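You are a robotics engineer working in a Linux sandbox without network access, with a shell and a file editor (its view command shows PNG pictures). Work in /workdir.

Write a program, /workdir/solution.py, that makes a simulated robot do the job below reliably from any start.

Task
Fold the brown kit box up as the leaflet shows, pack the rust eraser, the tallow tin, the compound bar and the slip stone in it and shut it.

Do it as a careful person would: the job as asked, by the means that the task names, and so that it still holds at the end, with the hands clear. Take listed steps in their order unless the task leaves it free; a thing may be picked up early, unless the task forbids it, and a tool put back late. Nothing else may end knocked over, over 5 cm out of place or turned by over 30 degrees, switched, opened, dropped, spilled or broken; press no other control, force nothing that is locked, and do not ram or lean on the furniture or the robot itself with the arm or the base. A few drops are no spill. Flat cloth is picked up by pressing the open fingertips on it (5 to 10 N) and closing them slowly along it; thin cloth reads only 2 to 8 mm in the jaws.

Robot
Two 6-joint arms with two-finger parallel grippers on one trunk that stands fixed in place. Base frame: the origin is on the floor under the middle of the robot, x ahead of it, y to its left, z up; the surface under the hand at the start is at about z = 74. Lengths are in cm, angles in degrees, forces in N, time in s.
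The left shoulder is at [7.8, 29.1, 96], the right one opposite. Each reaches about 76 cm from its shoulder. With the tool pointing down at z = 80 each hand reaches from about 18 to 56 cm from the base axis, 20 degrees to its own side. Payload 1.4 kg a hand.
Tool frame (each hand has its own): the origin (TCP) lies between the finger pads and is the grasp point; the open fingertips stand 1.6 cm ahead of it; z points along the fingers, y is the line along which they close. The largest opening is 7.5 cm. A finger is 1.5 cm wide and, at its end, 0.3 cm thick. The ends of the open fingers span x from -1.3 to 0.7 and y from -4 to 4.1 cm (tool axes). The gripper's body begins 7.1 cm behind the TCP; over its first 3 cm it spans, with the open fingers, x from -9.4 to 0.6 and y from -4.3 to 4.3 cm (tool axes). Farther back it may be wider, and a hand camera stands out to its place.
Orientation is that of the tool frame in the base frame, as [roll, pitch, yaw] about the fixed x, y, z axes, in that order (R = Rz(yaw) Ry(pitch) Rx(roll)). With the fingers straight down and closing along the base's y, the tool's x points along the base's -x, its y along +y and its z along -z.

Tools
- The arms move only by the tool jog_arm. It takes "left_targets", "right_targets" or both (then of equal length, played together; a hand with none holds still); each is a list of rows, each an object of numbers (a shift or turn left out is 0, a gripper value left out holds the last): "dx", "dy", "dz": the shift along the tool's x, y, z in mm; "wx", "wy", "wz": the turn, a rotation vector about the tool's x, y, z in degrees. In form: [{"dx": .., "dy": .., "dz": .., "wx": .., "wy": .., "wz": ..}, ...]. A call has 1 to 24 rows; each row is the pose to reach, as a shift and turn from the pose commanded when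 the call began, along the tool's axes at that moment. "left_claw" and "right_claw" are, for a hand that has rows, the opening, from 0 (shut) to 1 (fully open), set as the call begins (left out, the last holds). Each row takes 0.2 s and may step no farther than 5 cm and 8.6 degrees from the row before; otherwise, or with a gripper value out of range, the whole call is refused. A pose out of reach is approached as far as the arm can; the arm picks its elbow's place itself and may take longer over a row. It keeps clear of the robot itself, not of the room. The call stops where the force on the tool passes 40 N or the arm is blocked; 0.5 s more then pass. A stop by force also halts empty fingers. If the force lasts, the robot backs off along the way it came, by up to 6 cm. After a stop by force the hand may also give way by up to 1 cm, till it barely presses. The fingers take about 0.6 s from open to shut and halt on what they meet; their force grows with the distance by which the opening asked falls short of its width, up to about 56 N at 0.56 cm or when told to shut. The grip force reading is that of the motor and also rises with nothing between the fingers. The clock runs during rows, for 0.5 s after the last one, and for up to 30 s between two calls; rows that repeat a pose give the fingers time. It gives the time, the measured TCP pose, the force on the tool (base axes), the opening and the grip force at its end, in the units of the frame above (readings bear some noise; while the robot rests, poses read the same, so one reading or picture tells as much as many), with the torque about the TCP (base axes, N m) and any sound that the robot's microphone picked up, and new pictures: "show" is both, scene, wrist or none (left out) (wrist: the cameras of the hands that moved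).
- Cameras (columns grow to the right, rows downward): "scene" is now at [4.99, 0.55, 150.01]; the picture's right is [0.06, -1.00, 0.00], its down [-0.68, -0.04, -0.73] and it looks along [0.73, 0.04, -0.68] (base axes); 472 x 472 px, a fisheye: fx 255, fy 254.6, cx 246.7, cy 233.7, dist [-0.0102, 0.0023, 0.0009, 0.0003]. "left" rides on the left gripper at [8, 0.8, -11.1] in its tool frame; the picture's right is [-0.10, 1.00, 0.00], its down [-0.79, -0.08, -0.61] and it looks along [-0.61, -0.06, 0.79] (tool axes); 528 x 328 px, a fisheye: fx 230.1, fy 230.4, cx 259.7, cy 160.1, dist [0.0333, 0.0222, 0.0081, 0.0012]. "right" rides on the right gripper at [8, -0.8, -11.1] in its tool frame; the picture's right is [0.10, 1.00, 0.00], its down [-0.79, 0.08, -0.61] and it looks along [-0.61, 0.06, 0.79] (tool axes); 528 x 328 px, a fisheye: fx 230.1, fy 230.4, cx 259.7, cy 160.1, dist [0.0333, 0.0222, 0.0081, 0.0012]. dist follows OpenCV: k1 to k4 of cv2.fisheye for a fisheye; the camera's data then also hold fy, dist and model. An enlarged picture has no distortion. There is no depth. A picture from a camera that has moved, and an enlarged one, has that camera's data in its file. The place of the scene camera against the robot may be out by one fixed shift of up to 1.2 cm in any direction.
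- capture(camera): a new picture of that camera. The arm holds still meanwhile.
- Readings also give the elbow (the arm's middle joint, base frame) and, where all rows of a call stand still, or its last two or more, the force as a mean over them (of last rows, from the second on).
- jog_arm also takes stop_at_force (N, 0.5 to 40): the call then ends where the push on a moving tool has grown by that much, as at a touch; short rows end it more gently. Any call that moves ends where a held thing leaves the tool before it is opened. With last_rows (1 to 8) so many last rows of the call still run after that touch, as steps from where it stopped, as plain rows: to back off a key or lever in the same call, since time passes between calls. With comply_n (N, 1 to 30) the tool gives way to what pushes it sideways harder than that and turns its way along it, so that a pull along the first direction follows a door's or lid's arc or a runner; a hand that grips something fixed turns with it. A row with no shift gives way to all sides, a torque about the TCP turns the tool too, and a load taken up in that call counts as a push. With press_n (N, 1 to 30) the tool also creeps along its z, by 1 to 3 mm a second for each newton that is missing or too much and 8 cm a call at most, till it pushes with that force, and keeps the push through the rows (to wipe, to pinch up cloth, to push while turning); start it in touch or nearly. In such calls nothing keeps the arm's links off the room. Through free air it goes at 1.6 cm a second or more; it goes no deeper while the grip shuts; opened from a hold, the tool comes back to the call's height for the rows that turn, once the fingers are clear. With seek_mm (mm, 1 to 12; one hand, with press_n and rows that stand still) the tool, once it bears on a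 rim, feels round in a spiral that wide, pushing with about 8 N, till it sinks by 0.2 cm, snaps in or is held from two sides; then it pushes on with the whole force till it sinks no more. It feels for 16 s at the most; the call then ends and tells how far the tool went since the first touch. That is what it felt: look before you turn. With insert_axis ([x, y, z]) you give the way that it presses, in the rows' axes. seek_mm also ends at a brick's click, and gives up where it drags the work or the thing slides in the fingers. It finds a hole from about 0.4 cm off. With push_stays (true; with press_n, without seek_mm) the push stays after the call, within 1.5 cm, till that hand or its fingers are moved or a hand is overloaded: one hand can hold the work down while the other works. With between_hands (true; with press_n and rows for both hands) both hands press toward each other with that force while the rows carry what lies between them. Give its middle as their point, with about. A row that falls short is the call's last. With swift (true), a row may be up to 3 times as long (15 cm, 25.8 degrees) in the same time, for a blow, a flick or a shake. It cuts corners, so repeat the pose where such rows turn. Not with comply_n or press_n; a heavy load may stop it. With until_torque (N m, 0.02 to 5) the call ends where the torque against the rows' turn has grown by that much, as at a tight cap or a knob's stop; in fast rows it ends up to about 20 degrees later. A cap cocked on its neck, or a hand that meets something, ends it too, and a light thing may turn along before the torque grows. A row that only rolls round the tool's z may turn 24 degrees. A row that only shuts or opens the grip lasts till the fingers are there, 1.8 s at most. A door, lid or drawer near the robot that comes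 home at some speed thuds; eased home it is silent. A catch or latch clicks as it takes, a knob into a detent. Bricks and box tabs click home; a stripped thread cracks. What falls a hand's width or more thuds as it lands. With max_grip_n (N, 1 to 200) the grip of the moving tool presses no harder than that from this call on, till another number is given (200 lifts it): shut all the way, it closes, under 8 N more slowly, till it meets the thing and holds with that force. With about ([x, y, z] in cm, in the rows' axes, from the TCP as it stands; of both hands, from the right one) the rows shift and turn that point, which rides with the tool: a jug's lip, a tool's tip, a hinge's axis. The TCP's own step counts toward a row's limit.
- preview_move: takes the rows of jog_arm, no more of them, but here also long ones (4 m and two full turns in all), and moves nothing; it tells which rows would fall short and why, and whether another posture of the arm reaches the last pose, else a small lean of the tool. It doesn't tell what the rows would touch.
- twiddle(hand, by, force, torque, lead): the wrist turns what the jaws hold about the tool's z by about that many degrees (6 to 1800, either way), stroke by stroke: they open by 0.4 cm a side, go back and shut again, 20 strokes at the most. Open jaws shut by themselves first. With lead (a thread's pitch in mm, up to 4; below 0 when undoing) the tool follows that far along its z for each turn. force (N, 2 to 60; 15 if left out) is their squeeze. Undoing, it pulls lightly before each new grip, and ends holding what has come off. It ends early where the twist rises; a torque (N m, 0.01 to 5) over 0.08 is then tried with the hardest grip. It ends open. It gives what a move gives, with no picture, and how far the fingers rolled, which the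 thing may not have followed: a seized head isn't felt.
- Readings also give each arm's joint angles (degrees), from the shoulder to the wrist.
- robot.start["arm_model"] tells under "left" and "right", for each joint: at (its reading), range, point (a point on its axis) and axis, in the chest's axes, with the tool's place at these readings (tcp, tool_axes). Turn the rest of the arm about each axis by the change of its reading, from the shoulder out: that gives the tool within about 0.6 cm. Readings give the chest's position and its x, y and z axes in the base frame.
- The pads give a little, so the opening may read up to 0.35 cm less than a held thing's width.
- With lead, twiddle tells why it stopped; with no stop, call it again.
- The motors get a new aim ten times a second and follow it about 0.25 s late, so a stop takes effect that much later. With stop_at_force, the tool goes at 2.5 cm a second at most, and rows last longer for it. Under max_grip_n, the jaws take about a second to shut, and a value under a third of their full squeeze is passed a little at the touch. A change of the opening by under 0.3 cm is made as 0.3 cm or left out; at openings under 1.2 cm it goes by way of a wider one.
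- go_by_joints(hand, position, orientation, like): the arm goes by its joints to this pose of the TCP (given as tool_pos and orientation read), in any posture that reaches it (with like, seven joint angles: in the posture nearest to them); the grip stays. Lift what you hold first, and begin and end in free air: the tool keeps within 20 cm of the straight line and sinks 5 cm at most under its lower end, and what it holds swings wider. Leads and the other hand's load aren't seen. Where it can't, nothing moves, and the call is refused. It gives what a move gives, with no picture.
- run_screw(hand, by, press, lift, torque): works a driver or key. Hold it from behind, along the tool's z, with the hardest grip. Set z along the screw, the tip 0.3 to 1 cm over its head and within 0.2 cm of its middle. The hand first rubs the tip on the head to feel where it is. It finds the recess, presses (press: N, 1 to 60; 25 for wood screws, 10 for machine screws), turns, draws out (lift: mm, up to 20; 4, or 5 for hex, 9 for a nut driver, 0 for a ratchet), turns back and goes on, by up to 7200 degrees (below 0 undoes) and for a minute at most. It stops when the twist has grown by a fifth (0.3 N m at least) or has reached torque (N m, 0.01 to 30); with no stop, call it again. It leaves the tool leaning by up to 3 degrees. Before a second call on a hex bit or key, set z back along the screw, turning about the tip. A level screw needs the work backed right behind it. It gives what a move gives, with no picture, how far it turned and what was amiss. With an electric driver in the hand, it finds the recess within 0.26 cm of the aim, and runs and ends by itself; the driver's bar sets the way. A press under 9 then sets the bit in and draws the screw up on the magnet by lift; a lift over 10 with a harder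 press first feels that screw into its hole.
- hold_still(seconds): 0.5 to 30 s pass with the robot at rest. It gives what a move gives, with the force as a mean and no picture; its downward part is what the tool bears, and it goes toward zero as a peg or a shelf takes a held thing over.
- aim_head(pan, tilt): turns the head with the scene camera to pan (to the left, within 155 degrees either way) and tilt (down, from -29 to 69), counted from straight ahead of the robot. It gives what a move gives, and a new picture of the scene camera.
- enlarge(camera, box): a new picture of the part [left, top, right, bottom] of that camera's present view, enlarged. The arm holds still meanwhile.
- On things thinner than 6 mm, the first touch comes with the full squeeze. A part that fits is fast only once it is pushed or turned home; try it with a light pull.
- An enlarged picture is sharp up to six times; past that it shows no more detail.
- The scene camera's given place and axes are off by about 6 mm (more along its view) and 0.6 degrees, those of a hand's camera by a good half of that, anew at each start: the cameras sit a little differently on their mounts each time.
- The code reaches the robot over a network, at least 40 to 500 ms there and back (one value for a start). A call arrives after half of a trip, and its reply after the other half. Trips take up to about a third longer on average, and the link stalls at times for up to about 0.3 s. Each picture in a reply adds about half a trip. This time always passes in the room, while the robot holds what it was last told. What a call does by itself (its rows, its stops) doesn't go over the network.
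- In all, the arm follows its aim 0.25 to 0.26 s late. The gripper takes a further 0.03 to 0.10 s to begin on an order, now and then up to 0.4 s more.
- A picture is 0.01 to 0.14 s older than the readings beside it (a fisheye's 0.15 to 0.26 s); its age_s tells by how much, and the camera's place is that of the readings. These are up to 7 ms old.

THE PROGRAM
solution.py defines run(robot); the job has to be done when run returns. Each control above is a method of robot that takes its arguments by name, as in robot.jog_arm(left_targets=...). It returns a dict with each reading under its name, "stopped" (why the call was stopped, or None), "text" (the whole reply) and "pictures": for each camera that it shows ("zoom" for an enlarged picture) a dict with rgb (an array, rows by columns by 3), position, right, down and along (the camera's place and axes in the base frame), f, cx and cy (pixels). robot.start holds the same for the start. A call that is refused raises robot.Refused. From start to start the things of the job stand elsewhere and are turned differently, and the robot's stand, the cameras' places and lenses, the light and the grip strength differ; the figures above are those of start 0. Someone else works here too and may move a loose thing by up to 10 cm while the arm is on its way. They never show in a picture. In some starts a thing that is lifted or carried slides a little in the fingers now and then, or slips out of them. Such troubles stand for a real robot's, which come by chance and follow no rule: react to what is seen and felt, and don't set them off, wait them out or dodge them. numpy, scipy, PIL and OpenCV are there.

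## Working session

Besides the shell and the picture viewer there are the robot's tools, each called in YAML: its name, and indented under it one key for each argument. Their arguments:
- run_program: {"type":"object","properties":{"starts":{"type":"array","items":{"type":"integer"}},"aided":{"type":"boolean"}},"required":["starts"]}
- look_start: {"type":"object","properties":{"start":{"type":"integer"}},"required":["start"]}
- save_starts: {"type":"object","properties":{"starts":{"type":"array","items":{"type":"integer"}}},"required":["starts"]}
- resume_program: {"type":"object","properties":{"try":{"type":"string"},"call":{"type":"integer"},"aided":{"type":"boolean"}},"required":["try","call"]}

Start 0 reads:
t: 0.0
left_tool_pos: [29.87, 14.91, 98.48]
left_orientation: [-179.6, 0.1, -180.0]
left_wrist_force: [0.1, 1.4, 0.3]
left_moment: [0.01, 0.01, 0.01]
left_grip_width: 7.5
left_finger_force: 0.1
left_joint angles: [27.9, 10.3, 0.0, 92.2, 77.2, 89.7, 27.9]
left_elbow: [11.87, 26.81, 122.0]
right_tool_pos: [31.07, -12.08, 95.17]
right_orientation: [179.4, 0.2, -179.7]
right_wrist_force: [0.2, -0.5, -0.6]
right_moment: [0.01, 0.0, -0.01]
right_grip_width: 7.5
right_finger_force: 0.0
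right_joint angles: [31.1, 15.7, 0.0, 93.0, 70.8, 89.6, 30.8]
right_elbow: [13.8, -25.31, 121.4]
chest position: [0.01, -0.02, 95.98]
chest axes: [[1.0, 0.0, 0.0], [0.0, 1.0, 0.0], [0.0, 0.0, 1.0]]
head pan, tilt: [3.3, 42.8]
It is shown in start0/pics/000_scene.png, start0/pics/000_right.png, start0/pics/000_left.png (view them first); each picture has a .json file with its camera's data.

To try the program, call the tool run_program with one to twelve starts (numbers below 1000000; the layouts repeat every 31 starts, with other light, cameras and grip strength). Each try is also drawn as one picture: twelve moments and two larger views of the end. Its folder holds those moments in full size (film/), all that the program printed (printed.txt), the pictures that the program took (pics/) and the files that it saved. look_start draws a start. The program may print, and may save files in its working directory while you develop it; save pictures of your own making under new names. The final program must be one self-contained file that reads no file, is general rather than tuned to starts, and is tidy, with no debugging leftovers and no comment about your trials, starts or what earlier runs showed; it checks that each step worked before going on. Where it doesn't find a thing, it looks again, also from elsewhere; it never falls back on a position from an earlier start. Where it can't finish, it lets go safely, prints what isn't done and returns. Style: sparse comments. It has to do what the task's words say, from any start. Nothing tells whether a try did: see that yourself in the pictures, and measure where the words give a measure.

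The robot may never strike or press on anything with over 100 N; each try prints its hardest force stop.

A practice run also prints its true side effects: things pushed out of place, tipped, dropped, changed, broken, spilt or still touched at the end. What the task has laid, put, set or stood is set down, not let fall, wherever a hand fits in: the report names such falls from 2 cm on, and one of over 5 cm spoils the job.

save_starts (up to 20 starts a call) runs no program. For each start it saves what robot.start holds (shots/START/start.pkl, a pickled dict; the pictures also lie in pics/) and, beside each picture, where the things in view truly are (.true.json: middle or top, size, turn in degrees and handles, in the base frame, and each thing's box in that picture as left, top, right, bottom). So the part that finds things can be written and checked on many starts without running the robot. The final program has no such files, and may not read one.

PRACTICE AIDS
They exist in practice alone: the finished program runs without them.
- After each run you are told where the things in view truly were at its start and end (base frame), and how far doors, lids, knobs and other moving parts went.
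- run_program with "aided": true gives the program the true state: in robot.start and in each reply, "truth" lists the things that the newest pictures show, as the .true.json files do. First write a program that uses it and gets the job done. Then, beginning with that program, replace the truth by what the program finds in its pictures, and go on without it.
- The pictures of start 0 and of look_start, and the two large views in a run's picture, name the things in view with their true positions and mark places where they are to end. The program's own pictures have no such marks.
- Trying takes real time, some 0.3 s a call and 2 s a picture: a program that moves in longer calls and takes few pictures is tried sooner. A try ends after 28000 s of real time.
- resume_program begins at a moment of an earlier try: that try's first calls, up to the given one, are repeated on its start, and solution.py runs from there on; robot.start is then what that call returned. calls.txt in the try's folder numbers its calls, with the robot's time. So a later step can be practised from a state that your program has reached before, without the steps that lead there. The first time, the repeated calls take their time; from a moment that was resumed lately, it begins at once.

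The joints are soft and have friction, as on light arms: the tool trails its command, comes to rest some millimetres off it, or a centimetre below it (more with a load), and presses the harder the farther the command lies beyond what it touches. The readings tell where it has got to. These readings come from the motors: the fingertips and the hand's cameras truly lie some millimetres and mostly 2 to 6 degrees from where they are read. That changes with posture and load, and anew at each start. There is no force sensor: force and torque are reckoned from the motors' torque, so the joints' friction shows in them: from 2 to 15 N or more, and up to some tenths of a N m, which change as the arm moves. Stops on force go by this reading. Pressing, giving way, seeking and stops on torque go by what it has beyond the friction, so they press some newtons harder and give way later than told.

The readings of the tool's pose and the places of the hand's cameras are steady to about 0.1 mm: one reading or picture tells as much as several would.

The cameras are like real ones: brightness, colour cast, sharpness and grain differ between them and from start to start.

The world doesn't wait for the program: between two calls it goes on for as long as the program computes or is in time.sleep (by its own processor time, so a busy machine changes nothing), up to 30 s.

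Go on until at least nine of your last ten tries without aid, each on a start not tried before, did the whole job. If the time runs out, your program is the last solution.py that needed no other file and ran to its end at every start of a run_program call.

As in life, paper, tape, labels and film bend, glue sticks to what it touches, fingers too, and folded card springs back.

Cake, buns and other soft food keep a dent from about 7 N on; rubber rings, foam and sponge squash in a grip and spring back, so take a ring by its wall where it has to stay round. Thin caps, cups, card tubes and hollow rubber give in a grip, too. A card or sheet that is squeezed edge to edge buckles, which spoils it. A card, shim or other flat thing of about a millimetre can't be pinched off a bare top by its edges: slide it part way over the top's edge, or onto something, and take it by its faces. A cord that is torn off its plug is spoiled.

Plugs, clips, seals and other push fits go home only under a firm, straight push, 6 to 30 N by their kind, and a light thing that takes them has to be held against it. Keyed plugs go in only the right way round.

```bash
cd /workdir; ls -laR . | head -50; for f in start0/pics/*.json; do echo $f; cat $f; echo; done; nproc; free -g; python3 -c "import cv2, numpy, scipy; print(cv2.__version__, numpy.__version__, scipy.__version__)"
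```

```text
.:
total 16
drwxr-xr-x  4 agent agent 4096 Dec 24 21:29 .
drwxr-xr-x 22 root  root  4096 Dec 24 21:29 ..
drwxr-xr-x  2 agent agent 4096 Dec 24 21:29 pics
drwxr-xr-x  3 agent agent 4096 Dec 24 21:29 start0

./pics:
total 8
drwxr-xr-x 2 agent agent 4096 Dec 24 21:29 .
drwxr-xr-x 4 agent agent 4096 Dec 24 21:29 ..

./start0:
total 12
drwxr-xr-x 3 agent agent 4096 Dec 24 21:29 .
drwxr-xr-x 4 agent agent 4096 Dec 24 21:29 ..
drwxr-xr-x 2 agent agent 4096 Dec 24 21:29 pics

./start0/pics:
total 776
drwxr-xr-x 2 agent agent   4096 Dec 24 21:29 .
drwxr-xr-x 3 agent agent   4096 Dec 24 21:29 ..
-rw-r--r-- 1 agent agent    271 Jan  1  1970 000_left.json
-rw-r--r-- 1 agent agent 262082 Jan  1  1970 000_left.png
-rw-r--r-- 1 agent agent    270 Jan  1  1970 000_right.json
-rw-r--r-- 1 agent agent 227990 Jan  1  1970 000_right.png
-rw-r--r-- 1 agent agent    270 Jan  1  1970 000_scene.json
-rw-r--r-- 1 agent agent 279024 Jan  1  1970 000_scene.png
start0/pics/000_left.json
{"position": [21.85, 15.75, 109.54], "right": [0.0985, 0.9951, -0.0076], "down": [0.7866, -0.0731, 0.6131], "along": [0.6095, -0.0664, -0.79], "f": 230.1, "cx": 259.7, "cy": 160.1, "fy": 230.4, "dist": [0.0333, 0.0222, 0.0081, 0.0012], "model": "fisheye", "age_s": 0.246}
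start0/pics/000_right.json
{"position": [22.96, -12.99, 106.11], "right": [-0.1021, 0.9948, 0.0083], "down": [0.7849, 0.0754, 0.6149], "along": [0.611, 0.0693, -0.7885], "f": 230.1, "cx": 259.7, "cy": 160.1, "fy": 230.4, "dist": [0.0333, 0.0222, 0.0081, 0.0012], "model": "fisheye", "age_s": 0.25}
start0/pics/000_scene.json
{"position": [4.99, 0.55, 150.01], "right": [0.0581, -0.9983, 0.0], "down": [-0.6781, -0.0395, -0.7339], "along": [0.7327, 0.0426, -0.6793], "f": 255.0, "cx": 246.7, "cy": 233.7, "fy": 254.6, "dist": [-0.0102, 0.0023, 0.0009, 0.0003], "model": "fisheye", "age_s": 0.193}
2
               total        used        free      shared  buff/cache   available
Mem:               3           0           3           0           0           3
Swap:              0           0           0
4.12.0 2.3.5 1.16.1
```

View /workdir/start0/pics/000_scene.png

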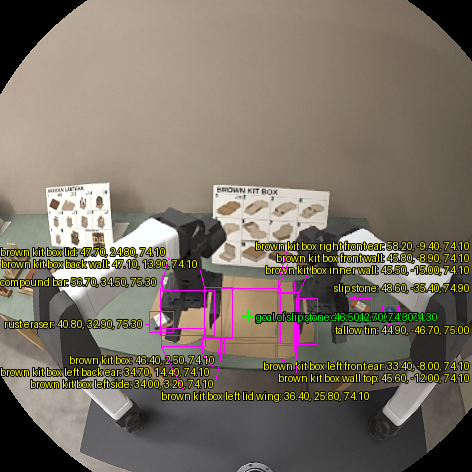

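View /workdir/start0/pics/000_right.png

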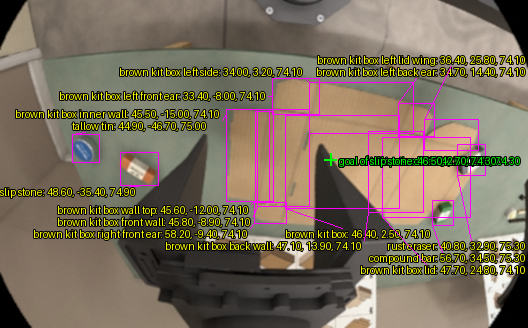

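View /workdir/start0/pics/000_left.png

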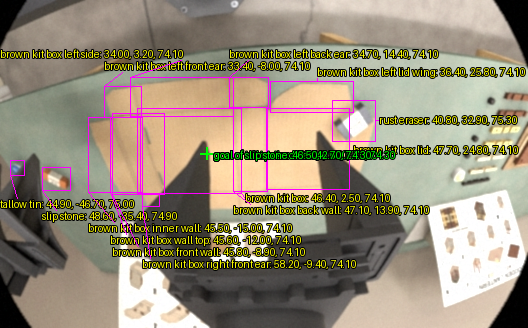

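save_starts:
  starts: [0,1,2,3,4,5,6,7,8,9,10,11,12,13,14,15,16,17,18,19]

```text
shots/0: start.pkl, pics/000_scene.true.json, pics/000_right.true.json, pics/000_left.true.json
shots/1: start.pkl, pics/000_scene.true.json, pics/000_right.true.json, pics/000_left.true.json
shots/2: start.pkl, pics/000_scene.true.json, pics/000_right.true.json, pics/000_left.true.json
shots/3: start.pkl, pics/000_scene.true.json, pics/000_right.true.json, pics/000_left.true.json
shots/4: start.pkl, pics/000_scene.true.json, pics/000_right.true.json, pics/000_left.true.json
shots/5: start.pkl, pics/000_scene.true.json, pics/000_right.true.json, pics/000_left.true.json
shots/6: start.pkl, pics/000_scene.true.json, pics/000_right.true.json, pics/000_left.true.json
shots/7: start.pkl, pics/000_scene.true.json, pics/000_right.true.json, pics/000_left.true.json
shots/8: start.pkl, pics/000_scene.true.json, pics/000_right.true.json, pics/000_left.true.json
shots/9: start.pkl, pics/000_scene.true.json, pics/000_right.true.json, pics/000_left.true.json
shots/10: start.pkl, pics/000_scene.true.json, pics/000_right.true.json, pics/000_left.true.json
shots/11: start.pkl, pics/000_scene.true.json, pics/000_right.true.json, pics/000_left.true.json
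shots/12: start.pkl, pics/000_scene.true.json, pics/000_right.true.json, pics/000_left.true.json
shots/13: start.pkl, pics/000_scene.true.json, pics/000_right.true.json, pics/000_left.true.json
shots/14: start.pkl, pics/000_scene.true.json, pics/000_right.true.json, pics/000_left.true.json
shots/15: start.pkl, pics/000_scene.true.json, pics/000_right.true.json, pics/000_left.true.json
shots/16: start.pkl, pics/000_scene.true.json, pics/000_right.true.json, pics/000_left.true.json
shots/17: start.pkl, pics/000_scene.true.json, pics/000_right.true.json, pics/000_left.true.json
shots/18: start.pkl, pics/000_scene.true.json, pics/000_right.true.json, pics/000_left.true.json
shots/19: start.pkl, pics/000_scene.true.json, pics/000_right.true.json, pics/000_left.true.json
```

look_start:
  start: 1

```text
t: 0.0
left_tool_pos: [25.72, 8.96, 99.37]
left_orientation: [-179.7, -0.1, 179.8]
left_wrist_force: [-0.1, 0.4, 0.3]
left_moment: [-0.01, 0.0, -0.01]
left_grip_width: 7.49
left_finger_force: 0.0
left_joint angles: [40.9, 10.4, 0.0, 90.2, 79.3, 89.7, 40.8]
left_elbow: [11.09, 25.6, 122.02]
right_tool_pos: [30.74, -12.75, 97.19]
right_orientation: [179.6, -0.1, -179.8]
right_wrist_force: [0.4, 1.0, 1.1]
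right_moment: [-0.01, -0.02, 0.03]
right_grip_width: 7.49
right_finger_force: 0.1
right_joint angles: [30.5, 14.5, 0.0, 90.0, 75.4, 89.7, 30.3]
right_elbow: [13.4, -25.58, 121.58]
chest position: [0.0, -0.01, 96.0]
chest axes: [[1.0, 0.0, 0.0], [0.0, 1.0, 0.0], [0.0, 0.0, 1.0]]
head pan, tilt: [17.9, 47.8]
pictures: runs/002_start1/pics/000_scene.png, runs/002_start1/pics/000_right.png, runs/002_start1/pics/000_left.png
```

```bash
cd /workdir; ls -R shots/0 runs; cat shots/0/pics/000_scene.true.json; python3 -c "
import pickle
d=pickle.load(open('shots/0/start.pkl','rb'))
for k,v in d.items():
    if k!='pictures': print(k, v)
for k,v in d['pictures'].items(): print(k, {a:(b if a!='rgb' else b.shape) for a,b in v.items()})
"
```

```text
runs:
002_start1

runs/002_start1:
pics

runs/002_start1/pics:
000_left.json
000_left.png
000_right.json
000_right.png
000_scene.json
000_scene.png

shots/0:
pics
start.pkl

shots/0/pics:
000_left.json
000_left.png
000_left.true.json
000_right.json
000_right.png
000_right.true.json
000_scene.json
000_scene.png
000_scene.true.json
{"time_s": 0.0, "things": [{"name": "brown kit box", "centre": [46.4, 2.5, 74.1], "size": [19.3, 17.3, 0.3], "yaw": -3.0, "tilt": 0, "foot_top_z": [74.0, 74.3], "box": [221, 288, 280, 343]}, {"name": "rust eraser", "centre": [40.8, 32.9, 75.3], "size": [6.4, 4.0, 2.0], "yaw": -51.0, "tilt": 0, "foot_top_z": [74.3, 76.3], "box": [149, 311, 173, 332]}, {"name": "brown kit box inside", "top": [46.5, 2.7, 74.3], "size": [16.6, 13.6], "yaw": -3.0}, {"name": "tallow tin", "centre": [44.9, -46.7, 75.0], "size": [5.2, 5.2, 2.0], "yaw": -155.0, "tilt": 0, "foot_top_z": [74.0, 76.0], "box": [382, 305, 398, 323]}, {"name": "compound bar", "centre": [56.7, 34.5, 75.3], "size": [6.6, 3.0, 2.0], "yaw": 19.0, "tilt": 5, "foot_top_z":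 [74.0, 76.6], "box": [162, 275, 169, 289]}, {"name": "slip stone", "centre": [48.6, -35.4, 74.9], "size": [7.0, 2.6, 1.8], "yaw": -125.0, "tilt": 0, "foot_top_z": [74.0, 75.8], "box": [349, 298, 371, 316]}, {"name": "brown kit box left front ear", "centre": [33.4, -8.0, 74.1], "handles": [[34.4, -10.4, 74.1]], "moves": "turns", "axis": [-1.0, 0.06, 0.0], "pivot": [33.5, -5.1, 74.1], "now": 0.0, "shut_open": [90.0, 0.0], "box": [275, 343, 296, 359]}, {"name": "brown kit box left back ear", "centre": [34.7, 14.4, 74.1], "handles": [[35.9, 16.6, 74.1]], "moves": "turns", "axis": [1.0, -0.06, 0.0], "pivot": [34.4, 11.5, 74.1], "now": 0.0, "shut_open": [90.0, 0.0], "box": [202, 337, 224, 353]}, {"name": "brown kit box inner wall", "centre": [45.5, -15.0, 74.1], "handles": [[45.4, -16.9, 74.1]], "moves": "turns", "axis": [-1.0, 0.06, 0.0], "pivot": [45.6, -12.3, 74.1], "now": 0.0, "shut_open": [90.0, 0.0], "box": [296, 298, 317, 344]}, {"name": "brown kit box wall top", "centre": [45.6, -12.0, 74.1], "moves": "turns", "axis": [-1.0, 0.06, 0.0], "pivot": [45.7, -11.6, 74.1], "now": 0.0, "shut_open": [90.0, 0.0], "box": [294, 321, 298, 343]}, {"name": "brown kit box front wall", "centre": [45.8, -8.9, 74.1], "moves": "turns", "axis": [-1.0, 0.06, 0.0], "pivot": [46.0, -6.1, 74.1], "now": -0.0, "shut_open": [90.0, 0.0], "box": [277, 292, 298, 345]}, {"name": "brown kit box left side", "centre": [34.0, 3.2, 74.1], "moves": "turns", "axis": [0.06, 1.0, 0.0], "pivot": [36.8, 3.1, 74.1], "now": 0.0, "shut_open": [90.0, 0.0], "box": [220, 337, 277, 359]}, {"name": "brown kit box left lid wing", "centre": [36.4, 25.8, 74.1], "handles": [[34.7, 27.2, 74.1]], "moves": "turns", "axis": [0.06, 1.0, 0.0], "pivot": [38.5, 25.3, 74.1], "now": 0.0, "shut_open": [90.0, 0.0], "box": [161, 328,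 205, 346]}, {"name": "brown kit box back wall", "centre": [47.1, 13.9, 74.1], "moves": "turns", "axis": [1.0, -0.06, 0.0], "pivot": [46.9, 11.2, 74.1], "now": 0.0, "shut_open": [90.0, 0.0], "box": [204, 287, 232, 338]}, {"name": "brown kit box lid", "centre": [47.7, 24.8, 74.1], "moves": "turns", "axis": [1.0, -0.06, 0.0], "pivot": [47.2, 16.7, 74.1], "now": -0.0, "shut_open": [90.0, 0.0], "box": [160, 290, 214, 335]}, {"name": "brown kit box right front ear", "centre": [58.2, -9.4, 74.1], "handles": [[57.6, -11.6, 74.1]], "moves": "turns", "axis": [-1.0, 0.06, 0.0], "pivot": [58.4, -6.5, 74.1], "now": -0.0, "shut_open": [90.0, 0.0], "box": [278, 281, 294, 293]}]}stopped None
text t: 0.0
left_tool_pos: [29.87, 14.91, 98.48]
left_orientation: [-179.6, 0.1, -180.0]
left_wrist_force: [0.1, 1.4, 0.3]
left_moment: [0.01, 0.01, 0.01]
left_grip_width: 7.5
left_finger_force: 0.1
left_joint angles: [27.9, 10.3, 0.0, 92.2, 77.2, 89.7, 27.9]
left_elbow: [11.87, 26.81, 122.0]
right_tool_pos: [31.07, -12.08, 95.17]
right_orientation: [179.4, 0.2, -179.7]
right_wrist_force: [0.2, -0.5, -0.6]
right_moment: [0.01, 0.0, -0.01]
right_grip_width: 7.5
right_finger_force: 0.0
right_joint angles: [31.1, 15.7, 0.0, 93.0, 70.8, 89.6, 30.8]
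right_elbow: [13.8, -25.31, 121.4]
chest position: [0.01, -0.02, 95.98]
chest axes: [[1.0, 0.0, 0.0], [0.0, 1.0, 0.0], [0.0, 0.0, 1.0]]
head pan, tilt: [3.3, 42.8]
t 0.0
left_tool_pos [29.87, 14.91, 98.48]
left_orientation [-179.6, 0.1, -180.0]
left_wrist_force [0.1, 1.4, 0.3]
left_moment [0.01, 0.01, 0.01]
left_grip_width 7.5
left_finger_force 0.1
left_joint angles [27.9, 10.3, 0.0, 92.2, 77.2, 89.7, 27.9]
left_elbow [11.87, 26.81, 122.0]
right_tool_pos [31.07, -12.08, 95.17]
right_orientation [179.4, 0.2, -179.7]
right_wrist_force [0.2, -0.5, -0.6]
right_moment [0.01, 0.0, -0.01]
right_grip_width 7.5
right_finger_force 0.0
right_joint angles [31.1, 15.7, 0.0, 93.0, 70.8, 89.6, 30.8]
right_elbow [13.8, -25.31, 121.4]
chest position [0.01, -0.02, 95.98]
chest axes [[1.0, 0.0, 0.0], [0.0, 1.0, 0.0], [0.0, 0.0, 1.0]]
head pan, tilt [3.3, 42.8]
arm_model {'left': {'at': [27.93, 10.33, 0.0, 92.21, 77.23, 89.69, 27.92], 'range': [[-148.0, 173.0], [-88.0, 118.0], [0.0, 0.0], [2.0, 175.0], [-88.0, 88.0], [2.0, 178.0], [-118.0, 118.0]], 'point': [[6.0, 30.0, -4.09], [7.77, 29.06, 0.0], [7.77, 29.06, 0.0], [11.95, 26.84, 25.97], [34.23, 15.03, 26.51], [37.74, 13.17, 19.12], [34.26, 15.0, 15.58]], 'axis': [[0.0, 0.0, -1.0], [0.4684, 0.8835, 0.0], [0.0, 0.0, 0.0], [0.4684, 0.8835, 0.0], [0.4684, 0.8835, 0.0], [0.8835, -0.4684, 0.0039], [-0.001, 0.0066, 1.0]], 'slides': [False, False, False, False, False, False, False], 'tcp': [29.87, 14.91, 2.48], 'tool_axes': [[-1.0, 0.0003, -0.001], [0.0003, 1.0, -0.0066], [0.001, -0.0066, -1.0]]}, 'right': {'at': [31.13, 15.74, 0.0, 93.01, 70.79, 89.61, 30.84], 'range': [[-148.0, 173.0], [-88.0, 118.0], [0.0, 0.0], [2.0, 175.0], [-88.0, 88.0], [2.0, 178.0], [-118.0, 118.0]], 'point': [[6.0, -30.0, -4.09], [7.71, -28.96, 0.0], [7.71, -28.96, 0.0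], [13.84, -25.26, 25.41], [35.35, -12.27, 23.21], [38.79, -10.2, 15.85], [35.42, -12.21, 12.29]], 'axis': [[0.0, 0.0, 1.0], [-0.5169, 0.856, 0.0], [0.0, 0.0, 0.0], [-0.5169, 0.856, 0.0], [-0.5169, 0.856, 0.0], [-0.856, -0.5169, -0.0079], [0.0032, 0.01, -0.9999]], 'slides': [False, False, False, False, False, False, False], 'tcp': [31.06, -12.1, -0.83], 'tool_axes': [[-1.0, -0.005, -0.0033], [-0.0051, 0.9999, 0.01], [0.0032, 0.01, -0.9999]]}}
scene {'position': array([  4.99,   0.55, 150.01]), 'right': array([ 0.0581, -0.9983,  0.    ]), 'down': array([-0.6781, -0.0395, -0.7339]), 'along': array([ 0.7327,  0.0426, -0.6793]), 'f': 255.0, 'cx': 246.7, 'cy': 233.7, 'fy': 254.6, 'dist': array([-0.0102,  0.0023,  0.0009,  0.0003]), 'model': 'fisheye', 'age_s': 0.193, 'rgb': (472, 472, 3)}
right {'position': array([ 22.96, -12.99, 106.11]), 'right': array([-0.1021,  0.9948,  0.0083]), 'down': array([0.7849, 0.0754, 0.6149]), 'along': array([ 0.611 ,  0.0693, -0.7885]), 'f': 230.1, 'cx': 259.7, 'cy': 160.1, 'fy': 230.4, 'dist': array([0.0333, 0.0222, 0.0081, 0.0012]), 'model': 'fisheye', 'age_s': 0.25, 'rgb': (328, 528, 3)}
left {'position': array([ 21.85,  15.75, 109.54]), 'right': array([ 0.0985,  0.9951, -0.0076]), 'down': array([ 0.7866, -0.0731,  0.6131]), 'along': array([ 0.6095, -0.0664, -0.79  ]), 'f': 230.1, 'cx': 259.7, 'cy': 160.1, 'fy': 230.4, 'dist': array([0.0333, 0.0222, 0.0081, 0.0012]), 'model': 'fisheye', 'age_s': 0.246, 'rgb': (328, 528, 3)}
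```

View /workdir/runs/002_start1/pics/000_scene.png

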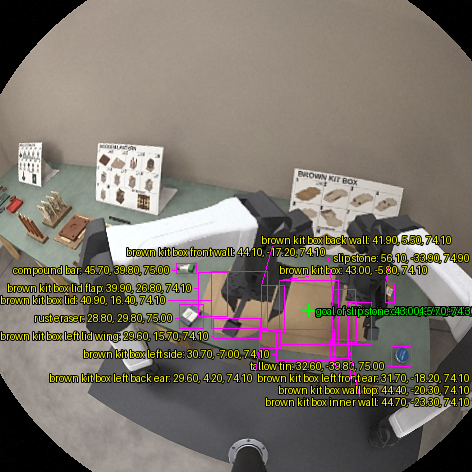

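save_starts:
  starts: [20,21,22,23,24,25,26,27,28,29,30,31,32,33,62]

```text
shots/20: start.pkl, pics/000_scene.true.json, pics/000_right.true.json, pics/000_left.true.json
shots/21: start.pkl, pics/000_scene.true.json, pics/000_right.true.json, pics/000_left.true.json
shots/22: start.pkl, pics/000_scene.true.json, pics/000_right.true.json, pics/000_left.true.json
shots/23: start.pkl, pics/000_scene.true.json, pics/000_right.true.json, pics/000_left.true.json
shots/24: start.pkl, pics/000_scene.true.json, pics/000_right.true.json, pics/000_left.true.json
shots/25: start.pkl, pics/000_scene.true.json, pics/000_right.true.json, pics/000_left.true.json
shots/26: start.pkl, pics/000_scene.true.json, pics/000_right.true.json, pics/000_left.true.json
shots/27: start.pkl, pics/000_scene.true.json, pics/000_right.true.json, pics/000_left.true.json
shots/28: start.pkl, pics/000_scene.true.json, pics/000_right.true.json, pics/000_left.true.json
shots/29: start.pkl, pics/000_scene.true.json, pics/000_right.true.json, pics/000_left.true.json
shots/30: start.pkl, pics/000_scene.true.json, pics/000_right.true.json, pics/000_left.true.json
shots/31: start.pkl, pics/000_scene.true.json, pics/000_right.true.json, pics/000_left.true.json
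shots/32: start.pkl, pics/000_scene.true.json, pics/000_right.true.json, pics/000_left.true.json
shots/33: start.pkl, pics/000_scene.true.json, pics/000_right.true.json, pics/000_left.true.json
shots/62: start.pkl, pics/000_scene.true.json, pics/000_right.true.json, pics/000_left.true.json
```

```bash
cd /workdir; mkdir -p tools; cat > tools/tab.py <<'E'
import json,glob,pickle,os,sys
import numpy as np
def things(s):
    T={}
    for c in ('scene','left','right'):
        for t in json.load(open(f'shots/{s}/pics/000_{c}.true.json'))['things']:
            T.setdefault(t['name'],t)
    return T
if __name__=='__main__':
  for s in sorted(int(x) for x in os.listdir('shots')):
    T=things(s)
    d=pickle.load(open(f'shots/{s}/start.pkl','rb'))
    b=T['brown kit box']
    print(s,'box',b['centre'],b['size'],b['yaw'],T.get('brown kit box inside',{}).get('size'), 'chest',d['chest position'],d['head pan, tilt'])
    for n,t in T.items():
        if not n.startswith('brown'): print('     ',n,t.get('centre'),t.get('size'),t.get('yaw'),t.get('tilt'))
E
python3 tools/tab.py
```

```text
0 box [46.4, 2.5, 74.1] [19.3, 17.3, 0.3] -3.0 [16.6, 13.6] chest [0.01, -0.02, 95.98] [3.3, 42.8]
      rust eraser [40.8, 32.9, 75.3] [6.4, 4.0, 2.0] -51.0 0
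      tallow tin [44.9, -46.7, 75.0] [5.2, 5.2, 2.0] -155.0 0
      compound bar [56.7, 34.5, 75.3] [6.6, 3.0, 2.0] 19.0 5
      slip stone [48.6, -35.4, 74.9] [7.0, 2.6, 1.8] -125.0 0
1 box [43.0, -5.8, 74.1] [19.3, 17.3, 0.3] 5.0 [16.6, 13.6] chest [0.0, -0.01, 96.0] [17.9, 47.8]
      rust eraser [28.8, 29.8, 75.0] [6.4, 4.0, 2.0] -16.0 0
      tallow tin [32.6, -39.8, 75.0] [5.2, 5.2, 2.0] 162.0 0
      compound bar [45.7, 39.8, 75.0] [6.6, 3.0, 2.0] -84.0 0
      slip stone [56.1, -33.9, 74.9] [7.0, 2.6, 1.8] 162.0 0
2 box [40.7, -2.7, 74.1] [19.3, 17.3, 0.3] -10.0 [16.6, 13.6] chest [0.01, -0.0, 95.99] [18.3, 63.0]
      rust eraser [31.3, 44.6, 75.0] [6.4, 4.0, 2.0] 45.0 0
      tallow tin [30.7, -45.3, 75.0] [5.2, 5.2, 2.0] -44.0 0
      compound bar [46.0, 32.9, 75.2] [6.6, 3.0, 2.0] -159.0 5
      slip stone [33.9, -32.8, 74.9] [7.0, 2.6, 1.8] -9.0 0
3 box [44.8, 2.4, 74.2] [19.3, 17.3, 0.3] 168.0 [16.6, 13.6] chest [-0.02, 0.01, 95.99] [17.5, 42.7]
      rust eraser [45.0, 41.0, 75.0] [6.4, 4.0, 2.0] 38.0 0
      tallow tin [37.8, -39.7, 75.0] [5.2, 5.2, 2.0] 72.0 0
      compound bar [36.4, 33.2, 75.0] [6.6, 3.0, 2.0] 56.0 0
      slip stone [49.9, -38.8, 74.9] [7.0, 2.6, 1.8] 93.0 0
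4 box [44.6, 3.7, 74.1] [19.3, 17.3, 0.3] -17.0 [16.6, 13.6] chest [-0.01, -0.0, 96.03] [22.3, 68.8]
      rust eraser [47.0, 43.9, 75.0] [6.4, 4.0, 2.0] 30.0 0
      tallow tin [57.3, -43.2, 75.0] [5.2, 5.2, 2.0] 57.0 0
      compound bar [32.5, 38.0, 75.0] [6.6, 3.0, 2.0] 74.0 0
      slip stone [34.4, -35.3, 74.9] [7.0, 2.6, 1.8] -86.0 0
5 box [52.1, 3.3, 74.1] [19.3, 17.3, 0.3] 23.0 [16.6, 13.6] chest [-0.0, -0.0, 96.0] [-8.9, 64.9]
      rust eraser [73.7, 44.6, 75.0] [6.4, 4.0, 2.0] 52.0 0
      tallow tin [54.4, -45.9, 75.0] [5.2, 5.2, 2.0] 108.0 0
      compound bar [44.1, 33.0, 75.3] [6.6, 3.0, 2.0] 144.0 0
      slip stone [68.3, -43.2, 74.9] [7.0, 2.6, 1.8] 129.0 0
6 box [40.8, -19.2, 74.1] [19.3, 17.3, 0.3] -14.0 [16.6, 13.6] chest [-0.01, 0.01, 96.01] [2.4, 61.9]
      rust eraser [60.4, 18.7, 75.0] [6.4, 4.0, 2.0] 157.0 0
      tallow tin [32.8, -39.0, 75.2] [5.2, 5.2, 2.0] 40.0 5
      compound bar [45.0, 23.7, 75.0] [6.6, 3.0, 2.0] -19.0 0
      slip stone [36.7, -50.5, 74.9] [7.0, 2.6, 1.8] 176.0 0
      post cap [36.5, 60.0, 74.8] [1.7, 1.7, 1.6] -90.0 0
7 box [49.0, 9.5, 74.1] [19.3, 17.3, 0.3] -11.0 [16.6, 13.6] chest [0.02, -0.0, 95.98] [-7.9, 54.4]
      rust eraser [51.5, 43.6, 75.3] [6.4, 4.0, 2.0] -150.0 0
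      tallow tin [45.0, -21.5, 75.0] [5.2, 5.2, 2.0] 175.0 0
      compound bar [38.2, 50.7, 75.0] [6.6, 3.0, 2.0] 119.0 0
      slip stone [52.5, -36.4, 74.9] [7.0, 2.6, 1.8] -92.0 0
8 box [43.4, -6.2, 74.2] [19.3, 17.3, 0.3] 24.0 [16.6, 13.6] chest [0.01, -0.0, 95.99] [23.1, 53.2]
      rust eraser [60.2, 26.9, 75.0] [6.4, 4.0, 2.0] -173.0 0
      tallow tin [53.5, -34.8, 75.0] [5.2, 5.2, 2.0] 20.0 0
      compound bar [32.6, 31.6, 75.0] [6.6, 3.0, 2.0] -89.0 0
      slip stone [57.1, -42.0, 74.9] [7.0, 2.6, 1.8] -11.0 0
9 box [31.7, -7.1, 74.1] [19.3, 17.3, 0.3] 14.0 [16.6, 13.6] chest [0.0, 0.02, 96.02] [-9.6, 68.8]
      rust eraser [46.3, 31.1, 75.0] [6.4, 4.0, 2.0] -13.0 0
      tallow tin [32.1, -34.6, 75.0] [5.2, 5.2, 2.0] -33.0 0
      compound bar [27.8, 35.5, 75.0] [6.6, 3.0, 2.0] 81.0 0
      slip stone [59.2, -34.8, 74.9] [7.0, 2.6, 1.8] -169.0 0
10 box [50.1, -3.7, 74.2] [19.3, 17.3, 0.3] 10.0 [16.6, 13.6] chest [-0.0, -0.02, 96.02] [-22.2, 68.8]
      rust eraser [68.5, 35.0, 75.0] [6.4, 4.0, 2.0] 155.0 0
      tallow tin [33.9, -31.1, 75.0] [5.2, 5.2, 2.0] 26.0 0
      compound bar [36.1, 32.2, 75.0] [6.6, 3.0, 2.0] -115.0 0
      slip stone [49.2, -29.0, 74.9] [7.0, 2.6, 1.8] 53.0 0
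11 box [48.6, 3.5, 74.1] [19.3, 17.3, 0.3] 12.0 [16.6, 13.6] chest [-0.0, 0.01, 95.98] [-12.1, 57.3]
      rust eraser [50.3, 44.3, 75.0] [6.4, 4.0, 2.0] 180.0 0
      tallow tin [58.6, -23.8, 75.0] [5.2, 5.2, 2.0] 178.0 0
      compound bar [41.9, 39.5, 75.2] [6.6, 3.0, 2.0] -100.0 3
      slip stone [60.9, -41.3, 74.9] [7.0, 2.6, 1.8] 165.0 0
12 box [51.8, 4.2, 74.2] [19.3, 17.3, 0.3] 171.0 [16.6, 13.6] chest [0.0, 0.0, 96.02] [5.4, 68.8]
      rust eraser [36.6, 40.9, 75.0] [6.4, 4.0, 2.0] 73.0 0
      tallow tin [55.4, -41.4, 75.0] [5.2, 5.2, 2.0] -77.0 0
      compound bar [34.0, 24.1, 75.0] [6.6, 3.0, 2.0] 109.0 0
      slip stone [44.2, -34.2, 74.9] [7.0, 2.6, 1.8] 109.0 0
13 box [50.7, -5.5, 74.1] [19.3, 17.3, 0.3] 37.0 [16.6, 13.6] chest [-0.01, 0.0, 96.0] [-8.9, 48.3]
      rust eraser [70.8, 36.3, 75.0] [6.4, 4.0, 2.0] -75.0 0
      tallow tin [41.0, -49.2, 75.0] [5.2, 5.2, 2.0] 79.0 0
      compound bar [45.0, 32.5, 75.0] [6.6, 3.0, 2.0] -118.0 0
      slip stone [56.4, -40.4, 74.9] [7.0, 2.6, 1.8] 26.0 0
14 box [47.9, -3.3, 74.1] [19.3, 17.3, 0.3] -10.0 [16.6, 13.6] chest [-0.01, -0.0, 96.01] [-25.4, 56.8]
      rust eraser [46.5, 39.0, 75.0] [6.4, 4.0, 2.0] 72.0 0
      tallow tin [45.2, -41.2, 75.0] [5.2, 5.2, 2.0] 40.0 0
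      compound bar [50.1, 28.4, 75.3] [6.6, 3.0, 2.0] -136.0 0
      slip stone [65.3, -46.5, 74.9] [7.0, 2.6, 1.8] -41.0 0
15 box [34.8, -0.3, 74.1] [19.3, 17.3, 0.3] 9.0 [16.6, 13.6] chest [-0.01, -0.02, 96.0] [-15.1, 67.2]
      rust eraser [34.5, 34.3, 75.3] [6.4, 4.0, 2.0] -98.0 0
      tallow tin [31.3, -32.4, 75.0] [5.2, 5.2, 2.0] -39.0 0
      compound bar [55.2, 24.4, 75.0] [6.6, 3.0, 2.0] 129.0 0
      slip stone [53.0, -26.5, 74.9] [7.0, 2.6, 1.8] -17.0 0
16 box [44.9, -9.4, 74.1] [19.3, 17.3, 0.3] 14.0 [16.6, 13.6] chest [-0.01, -0.0, 95.99] [1.2, 36.8]
      rust eraser [48.0, 36.6, 75.0] [6.4, 4.0, 2.0] 96.0 0
      tallow tin [52.6, -48.2, 75.0] [5.2, 5.2, 2.0] 98.0 0
      compound bar [51.4, 23.7, 75.2] [6.6, 3.0, 2.0] -68.0 3
      slip stone [53.5, -56.7, 74.9] [7.0, 2.6, 1.8] -174.0 0
17 box [34.8, -7.3, 74.1] [19.3, 17.3, 0.3] -23.0 [16.6, 13.6] chest [0.0, 0.01, 96.01] [-5.2, 68.8]
      rust eraser [26.0, 37.6, 75.0] [6.4, 4.0, 2.0] 39.0 0
      tallow tin [27.3, -38.6, 75.0] [5.2, 5.2, 2.0] -131.0 0
      compound bar [29.9, 24.7, 75.2] [6.6, 3.0, 2.0] 160.0 3
      slip stone [46.6, -40.8, 74.9] [7.0, 2.6, 1.8] -89.0 0
18 box [48.2, 9.7, 74.2] [19.3, 17.3, 0.3] 156.0 [16.6, 13.6] chest [-0.01, -0.0, 96.0] [23.1, 68.8]
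      rust eraser [47.2, 40.4, 75.0] [6.4, 4.0, 2.0] -179.0 0
      tallow tin [41.2, -29.1, 75.0] [5.2, 5.2, 2.0] 85.0 0
      compound bar [56.8, 36.1, 75.0] [6.6, 3.0, 2.0] 127.0 0
      slip stone [45.0, -36.5, 74.9] [7.0, 2.6, 1.8] -151.0 0
19 box [40.4, 10.0, 74.1] [19.3, 17.3, 0.3] 10.0 [16.6, 13.6] chest [0.01, 0.01, 96.02] [29.1, 68.8]
      rust eraser [48.8, 43.5, 75.2] [6.4, 4.0, 2.0] 46.0 2
      tallow tin [54.4, -23.8, 75.0] [5.2, 5.2, 2.0] 98.0 0
      compound bar [31.3, 41.4, 75.3] [6.6, 3.0, 2.0] 11.0 0
      slip stone [27.7, -35.7, 74.9] [7.0, 2.6, 1.8] 76.0 0
      post cap [31.5, 75.0, 74.8] [1.7, 1.7, 1.6] -90.0 0
20 box [44.7, -13.9, 74.2] [19.3, 17.3, 0.3] -157.0 [16.6, 13.6] chest [-0.01, 0.02, 96.01] [-32.0, 68.8]
      rust eraser [31.1, 32.8, 75.0] [6.4, 4.0, 2.0] -101.0 0
      tallow tin [30.4, -51.0, 75.0] [5.2, 5.2, 2.0] 41.0 0
      compound bar [49.1, 29.2, 75.0] [6.6, 3.0, 2.0] -21.0 0
      slip stone [28.7, -32.1, 74.9] [7.0, 2.6, 1.8] 17.0 0
21 box [50.2, -5.4, 74.1] [19.3, 17.3, 0.3] 34.0 [16.6, 13.6] chest [0.02, -0.03, 95.99] [-11.1, 68.8]
      rust eraser [39.5, 26.4, 75.3] [6.4, 4.0, 2.0] 58.0 5
      tallow tin [42.5, -43.4, 75.0] [5.2, 5.2, 2.0] 48.0 0
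      compound bar [58.7, 32.0, 75.0] [6.6, 3.0, 2.0] 121.0 0
      slip stone [56.3, -40.2, 74.9] [7.0, 2.6, 1.8] 161.0 0
22 box [46.3, -2.6, 74.2] [19.3, 17.3, 0.3] -5.0 [16.6, 13.6] chest [-0.01, -0.01, 96.01] [13.1, 57.2]
      rust eraser [51.2, 39.7, 75.0] [6.4, 4.0, 2.0] 73.0 0
      tallow tin [51.2, -33.7, 75.0] [5.2, 5.2, 2.0] -35.0 0
      compound bar [57.7, 50.6, 75.0] [6.6, 3.0, 2.0] 124.0 0
      slip stone [56.0, -24.7, 74.9] [7.0, 2.6, 1.8] 56.0 0
23 box [31.2, 0.9, 74.1] [19.3, 17.3, 0.3] 0.0 [16.6, 13.6] chest [0.01, 0.01, 96.01] [19.0, 68.8]
      rust eraser [47.7, 39.1, 75.0] [6.4, 4.0, 2.0] 89.0 0
      tallow tin [30.3, -30.5, 75.0] [5.2, 5.2, 2.0] 103.0 0
      compound bar [40.0, 46.4, 75.0] [6.6, 3.0, 2.0] -150.0 0
      slip stone [49.5, -24.9, 74.9] [7.0, 2.6, 1.8] 87.0 0
24 box [54.5, -6.9, 74.1] [19.3, 17.3, 0.3] 35.0 [16.6, 13.6] chest [0.01, -0.02, 96.01] [17.7, 68.8]
      rust eraser [56.6, 38.8, 75.0] [6.4, 4.0, 2.0] 177.0 0
      tallow tin [43.2, -37.4, 75.0] [5.2, 5.2, 2.0] 18.0 0
      compound bar [49.8, 49.7, 75.0] [6.6, 3.0, 2.0] 130.0 0
      slip stone [53.9, -31.9, 74.9] [7.0, 2.6, 1.8] -163.0 0
25 box [33.9, -11.9, 74.1] [19.3, 17.3, 0.3] -4.0 [16.6, 13.6] chest [0.0, 0.01, 96.0] [7.8, 68.8]
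      rust eraser [28.8, 32.3, 75.0] [6.4, 4.0, 2.0] -171.0 0
      tallow tin [36.3, -45.4, 75.0] [5.2, 5.2, 2.0] 103.0 0
      compound bar [40.2, 27.5, 75.0] [6.6, 3.0, 2.0] 61.0 0
      slip stone [51.4, -51.2, 74.9] [7.0, 2.6, 1.8] 0.0 0
26 box [37.5, -7.8, 74.1] [19.3, 17.3, 0.3] -32.0 [16.6, 13.6] chest [-0.01, -0.01, 95.99] [12.1, 57.1]
      rust eraser [41.1, 34.7, 75.0] [6.4, 4.0, 2.0] 1.0 0
      tallow tin [31.9, -45.1, 75.0] [5.2, 5.2, 2.0] -99.0 0
      compound bar [29.2, 34.5, 75.0] [6.6, 3.0, 2.0] 48.0 0
      slip stone [43.5, -35.4, 74.9] [7.0, 2.6, 1.8] 177.0 0
      post cap [26.5, 70.0, 74.8] [1.7, 1.7, 1.6] -90.0 0
27 box [43.5, -4.0, 74.1] [19.3, 17.3, 0.3] -6.0 [16.6, 13.6] chest [0.01, -0.01, 95.99] [-18.4, 68.8]
      rust eraser [52.1, 22.5, 75.3] [6.4, 4.0, 2.0] -93.0 0
      tallow tin [25.5, -39.5, 75.0] [5.2, 5.2, 2.0] 29.0 0
      compound bar [43.0, 28.9, 75.3] [6.6, 3.0, 2.0] -134.0 0
      slip stone [48.4, -50.9, 74.9] [7.0, 2.6, 1.8] 94.0 0
      post cap [36.9, 65.0, 74.8] [1.7, 1.7, 1.6] -90.0 0
      light puck [48.5, 65.0, 75.4] [3.8, 3.8, 2.9] -90.0 0
28 box [52.6, -15.2, 74.1] [19.3, 17.3, 0.3] 24.0 [16.6, 13.6] chest [0.01, -0.02, 96.0] [-26.4, 68.8]
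      rust eraser [41.6, 19.1, 75.3] [6.4, 4.0, 2.0] 62.0 4
      tallow tin [49.4, -44.9, 75.0] [5.2, 5.2, 2.0] -136.0 0
      compound bar [55.7, 22.3, 75.0] [6.6, 3.0, 2.0] -145.0 0
      slip stone [59.7, -44.0, 74.9] [7.0, 2.6, 1.8] 101.0 0
29 box [38.2, -14.3, 74.1] [19.3, 17.3, 0.3] 32.0 [16.6, 13.6] chest [-0.01, 0.01, 96.0] [-15.5, 42.1]
      rust eraser [37.6, 27.3, 75.0] [6.4, 4.0, 2.0] -55.0 0
      tallow tin [32.2, -41.1, 75.0] [5.2, 5.2, 2.0] 58.0 0
      compound bar [62.9, 21.1, 75.0] [6.6, 3.0, 2.0] 163.0 0
      slip stone [51.4, -46.4, 74.9] [7.0, 2.6, 1.8] -139.0 0
30 box [50.0, 5.9, 74.1] [19.3, 17.3, 0.3] -10.0 [16.6, 13.6] chest [-0.0, -0.0, 96.01] [-11.5, 68.8]
      rust eraser [47.2, 43.5, 75.0] [6.4, 4.0, 2.0] 58.0 0
      tallow tin [37.1, -22.5, 75.0] [5.2, 5.2, 2.0] -158.0 0
      compound bar [33.5, 35.7, 75.0] [6.6, 3.0, 2.0] 156.0 0
      slip stone [45.2, -30.7, 74.9] [7.0, 2.6, 1.8] -178.0 0
31 box [46.4, 2.5, 74.1] [19.3, 17.3, 0.3] -3.0 [16.6, 13.6] chest [-0.02, -0.02, 96.0] [-20.1, 65.5]
      rust eraser [40.8, 32.9, 75.3] [6.4, 4.0, 2.0] -51.0 0
      tallow tin [44.9, -46.7, 75.0] [5.2, 5.2, 2.0] -155.0 0
      compound bar [56.7, 34.5, 75.3] [6.6, 3.0, 2.0] 19.0 5
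      slip stone [48.6, -35.4, 74.9] [7.0, 2.6, 1.8] -125.0 0
32 box [43.0, -5.8, 74.1] [19.3, 17.3, 0.3] 5.0 [16.6, 13.6] chest [0.0, -0.01, 96.01] [-16.2, 61.3]
      rust eraser [28.8, 29.8, 75.0] [6.4, 4.0, 2.0] -16.0 0
      tallow tin [32.6, -39.8, 75.0] [5.2, 5.2, 2.0] 162.0 0
      compound bar [45.7, 39.8, 75.0] [6.6, 3.0, 2.0] -84.0 0
      slip stone [56.1, -33.9, 74.9] [7.0, 2.6, 1.8] 162.0 0
33 box [40.7, -2.7, 74.1] [19.3, 17.3, 0.3] -10.0 [16.6, 13.6] chest [-0.02, 0.0, 96.01] [7.1, 63.6]
      rust eraser [31.3, 44.6, 75.0] [6.4, 4.0, 2.0] 45.0 0
      tallow tin [30.7, -45.3, 75.0] [5.2, 5.2, 2.0] -44.0 0
      compound bar [46.0, 32.9, 75.2] [6.6, 3.0, 2.0] -159.0 5
      slip stone [33.9, -32.8, 74.9] [7.0, 2.6, 1.8] -9.0 0
62 box [46.4, 2.5, 74.1] [19.3, 17.3, 0.3] -3.0 [16.6, 13.6] chest [0.0, 0.01, 95.98] [11.1, 59.1]
      rust eraser [40.8, 32.9, 75.3] [6.4, 4.0, 2.0] -51.0 0
      tallow tin [44.9, -46.7, 75.0] [5.2, 5.2, 2.0] -155.0 0
      compound bar [56.7, 34.5, 75.3] [6.6, 3.0, 2.0] 19.0 5
      slip stone [48.6, -35.4, 74.9] [7.0, 2.6, 1.8] -125.0 0
```

```bash
cd /workdir; cat > solution.py <<'E'
import numpy as np, json
from scipy.spatial.transform import Rotation as Rot
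from PIL import Image
def run(robot):
    print([m for m in dir(robot) if not m.startswith('_')])
    r=robot.go_by_joints(hand='left',position=[22,42,100],orientation=[180,0,180])
    print(r['text'])
    r=robot.go_by_joints(hand='right',position=[22,-42,100],orientation=[180,0,180])
    print(r['text'])
    r=robot.aim_head(pan=3,tilt=45)
    print(r['text'])
    print(json.dumps(r.get('truth'),indent=0)[:6000])
    for box in ([205,165,335,265],[205,170,275,225],[265,170,335,225],[205,210,275,265],[265,210,335,265],[130,250,340,370]):
        r=robot.enlarge(camera='scene',box=box)
        print(r['text']); p=r['pictures']['zoom']; print({a:(b if a!='rgb' else b.shape) for a,b in p.items()})
    r=robot.aim_head(pan=0,tilt=62)
    r=robot.enlarge(camera='scene',box=[130,160,360,300])
E
```

```text
(no output)
```

run_program:
  starts: [0]
  aided: true

```text
start 0: the program ran to its end; ended at 13 s after 11 calls; force stops 0; side effects: none; picture: runs/004_start0/film.png
truly, at the start (base frame, cm): brown kit box middle [46.4, 2.5, 74.1], turned -3.0 degrees; rust eraser middle [40.8, 32.9, 75.3], turned -51.0 degrees; brown kit box inside top [46.5, 2.7, 74.3], turned -3.0 degrees; tallow tin middle [44.9, -46.7, 75.0], turned -155.0 degrees; compound bar middle [56.7, 34.5, 75.3], turned 19.0 degrees; slip stone middle [48.6, -35.4, 74.9], turned -125.0 degrees; brown kit box left front ear middle [33.4, -8.0, 74.1], turned to 0.0 degrees (shut 90.0, open 0.0); brown kit box left back ear middle [34.7, 14.4, 74.1], turned to 0.0 degrees (shut 90.0, open 0.0); brown kit box inner wall middle [45.5, -15.0, 74.1], turned to 0.0 degrees (shut 90.0, open 0.0); brown kit box wall top middle [45.6, -12.0, 74.1], turned to 0.0 degrees (shut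 90.0, open 0.0); brown kit box front wall middle [45.8, -8.9, 74.1], turned to -0.0 degrees (shut 90.0, open 0.0); brown kit box left side middle [34.0, 3.2, 74.1], turned to 0.0 degrees (shut 90.0, open 0.0); brown kit box left lid wing middle [36.4, 25.8, 74.1], turned to 0.0 degrees (shut 90.0, open 0.0); brown kit box back wall middle [47.1, 13.9, 74.1], turned to 0.0 degrees (shut 90.0, open 0.0); brown kit box lid middle [47.7, 24.8, 74.1], turned to -0.0 degrees (shut 90.0, open 0.0); brown kit box right front ear middle [58.2, -9.4, 74.1], turned to -0.0 degrees (shut 90.0, open 0.0)
truly, at the end (base frame, cm): brown kit box middle [46.4, 2.5, 74.1], turned -3.0 degrees; rust eraser middle [40.8, 32.9, 75.3], turned -51.0 degrees; brown kit box inside top [46.5, 2.7, 74.3], turned -3.0 degrees; tallow tin middle [44.9, -46.7, 75.0], turned -155.0 degrees; compound bar middle [56.7, 34.5, 75.3], turned 19.0 degrees; slip stone middle [48.6, -35.4, 74.9], turned -125.0 degrees; brown kit box left lid wing middle [36.4, 25.8, 74.1], turned to 0.0 degrees (shut 90.0, open 0.0); brown kit box lid flap middle [48.3, 35.2, 74.1], turned to -0.0 degrees (shut 90.0, open 0.0); brown kit box left back ear middle [34.7, 14.4, 74.1], turned to 0.0 degrees (shut 90.0, open 0.0); brown kit box lid middle [47.7, 24.8, 74.1], turned to -0.0 degrees (shut 90.0, open 0.0); post cap middle [36.5, 70.0, 74.8], turned -90.0 degrees; post cap middle [41.7, 70.0, 74.8], turned -90.0 degrees; brown kit box inner wall middle [45.5, -15.0, 74.1], turned to 0.0 degrees (shut 90.0, open 0.0); brown kit box left front ear middle [33.4, -8.0, 74.1], turned to 0.0 degrees (shut 90.0, open 0.0)
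truly, parts that move: brown kit box left front ear turns from 90 (shut) to 0 (open) degrees: 0 at the start, 0 to 0 on the way, 0 at the end; brown kit box left back ear turns from 90 (shut) to 0 (open) degrees: 0 at the start, 0 to 0 on the way, 0 at the end; brown kit box inner wall turns from 90 (shut) to 0 (open) degrees: 0 at the start, 0 to 0 on the way, 0 at the end; brown kit box wall top turns from 90 (shut) to 0 (open) degrees: 0 at the start, 0 to 0 on the way, 0 at the end; brown kit box front wall turns from 90 (shut) to 0 (open) degrees: -0 at the start, -0 to -0 on the way, -0 at the end; brown kit box left side turns from 90 (shut) to 0 (open) degrees: 0 at the start, 0 to 0 on the way, 0 at the end; brown kit box left lid wing turns from 90 (shut) to 0 (open) degrees: 0 at the start, 0 to 0 on the way, 0 at the end; brown kit box back wall turns from 90 (shut) to 0 (open) degrees: 0 at the start, 0 to 0 on the way, 0 at the end
size": [
1.7,
1.7,
1.6
],
"yaw": -90.0,
"tilt": 0,
"foot_top_z": [
74.0,
75.6
]
},
{
"name": "post cap",
"centre": [
41.7,
70.0,
74.8
],
"size": [
1.7,
1.7,
1.6
],
"yaw": -90.0,
"tilt": 0,
"foot_top_z": [
74.0,
75.6
]
},
{
"name": "brown kit box inner wall",
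"centre": [
45.5,
-15.0,
74.1
],
"handles": [
[
45.4,
-16.9,
74.1
]
],
"moves": "turns",
"axis": [
-1.0,
0.06,
0.0
],
"pivot": [
45.6,
-12.3,
74.1
],
"now": 0.0,
"shut_open": [
90.0,
0.0
]
},
{
"name": "brown kit box left front ear",
"centre": [
33.4,
-8.0,
74.1
],
"handles": [
[
34.4,
-10.4,
74.1
]
],
"moves": "turns",
"axis": [
-1.0,
0.06,
0.0
],
"pivot": [
33.5,
-5.1,
74.1
],
"now": 0.0,
"shut_open": [
90.0,
0.0
]
}
]
3.42 times; it has an f, cx and cy of its own
{'position': array([  4.79,   0.5 , 149.66]), 'right': array([ 0.0538, -0.9985,  0.    ]), 'down': array([-0.705 , -0.038 , -0.7082]), 'along': array([ 0.7072,  0.0381, -0.706 ]), 'f': 872.9, 'cx': 147.7, 'cy': 305.5, 'age_s': 0.189, 'rgb': (472, 472, 3)}
6.56 times; it has an f, cx and cy of its own
{'position': array([  4.79,   0.5 , 149.66]), 'right': array([ 0.0538, -0.9985,  0.    ]), 'down': array([-0.705 , -0.038 , -0.7082]), 'along': array([ 0.7072,  0.0381, -0.706 ]), 'f': 1671.6, 'cx': 281.5, 'cy': 479.9, 'age_s': 0.209, 'rgb': (472, 472, 3)}
6.22 times; it has an f, cx and cy of its own
{'position': array([  4.79,   0.5 , 149.66]), 'right': array([ 0.0538, -0.9985,  0.    ]), 'down': array([-0.705 , -0.038 , -0.7082]), 'along': array([ 0.7072,  0.0381, -0.706 ]), 'f': 1585.6, 'cx': -114.4, 'cy': 474.6, 'age_s': 0.205, 'rgb': (472, 472, 3)}
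6.66 times; it has an f, cx and cy of its own
{'position': array([  4.79,   0.5 , 149.66]), 'right': array([ 0.0538, -0.9985,  0.    ]), 'down': array([-0.705 , -0.038 , -0.7082]), 'along': array([ 0.7072,  0.0381, -0.706 ]), 'f': 1699.3, 'cx': 281.7, 'cy': 210.2, 'age_s': 0.191, 'rgb': (472, 472, 3)}
6.36 times; it has an f, cx and cy of its own
{'position': array([  4.79,   0.5 , 149.66]), 'right': array([ 0.0538, -0.9985,  0.    ]), 'down': array([-0.705 , -0.038 , -0.7082]), 'along': array([ 0.7072,  0.0381, -0.706 ]), 'f': 1621.8, 'cx': -117.0, 'cy': 210.1, 'age_s': 0.194, 'rgb': (472, 472, 3)}
1.88 times; it has an f, cx and cy of its own
{'position': array([  4.79,   0.5 , 149.66]), 'right': array([ 0.0538, -0.9985,  0.    ]), 'down': array([-0.705 , -0.038 , -0.7082]), 'along': array([ 0.7072,  0.0381, -0.706 ]), 'f': 479.0, 'cx': 265.8, 'cy': 64.7, 'age_s': 0.19, 'rgb': (472, 472, 3)}
```

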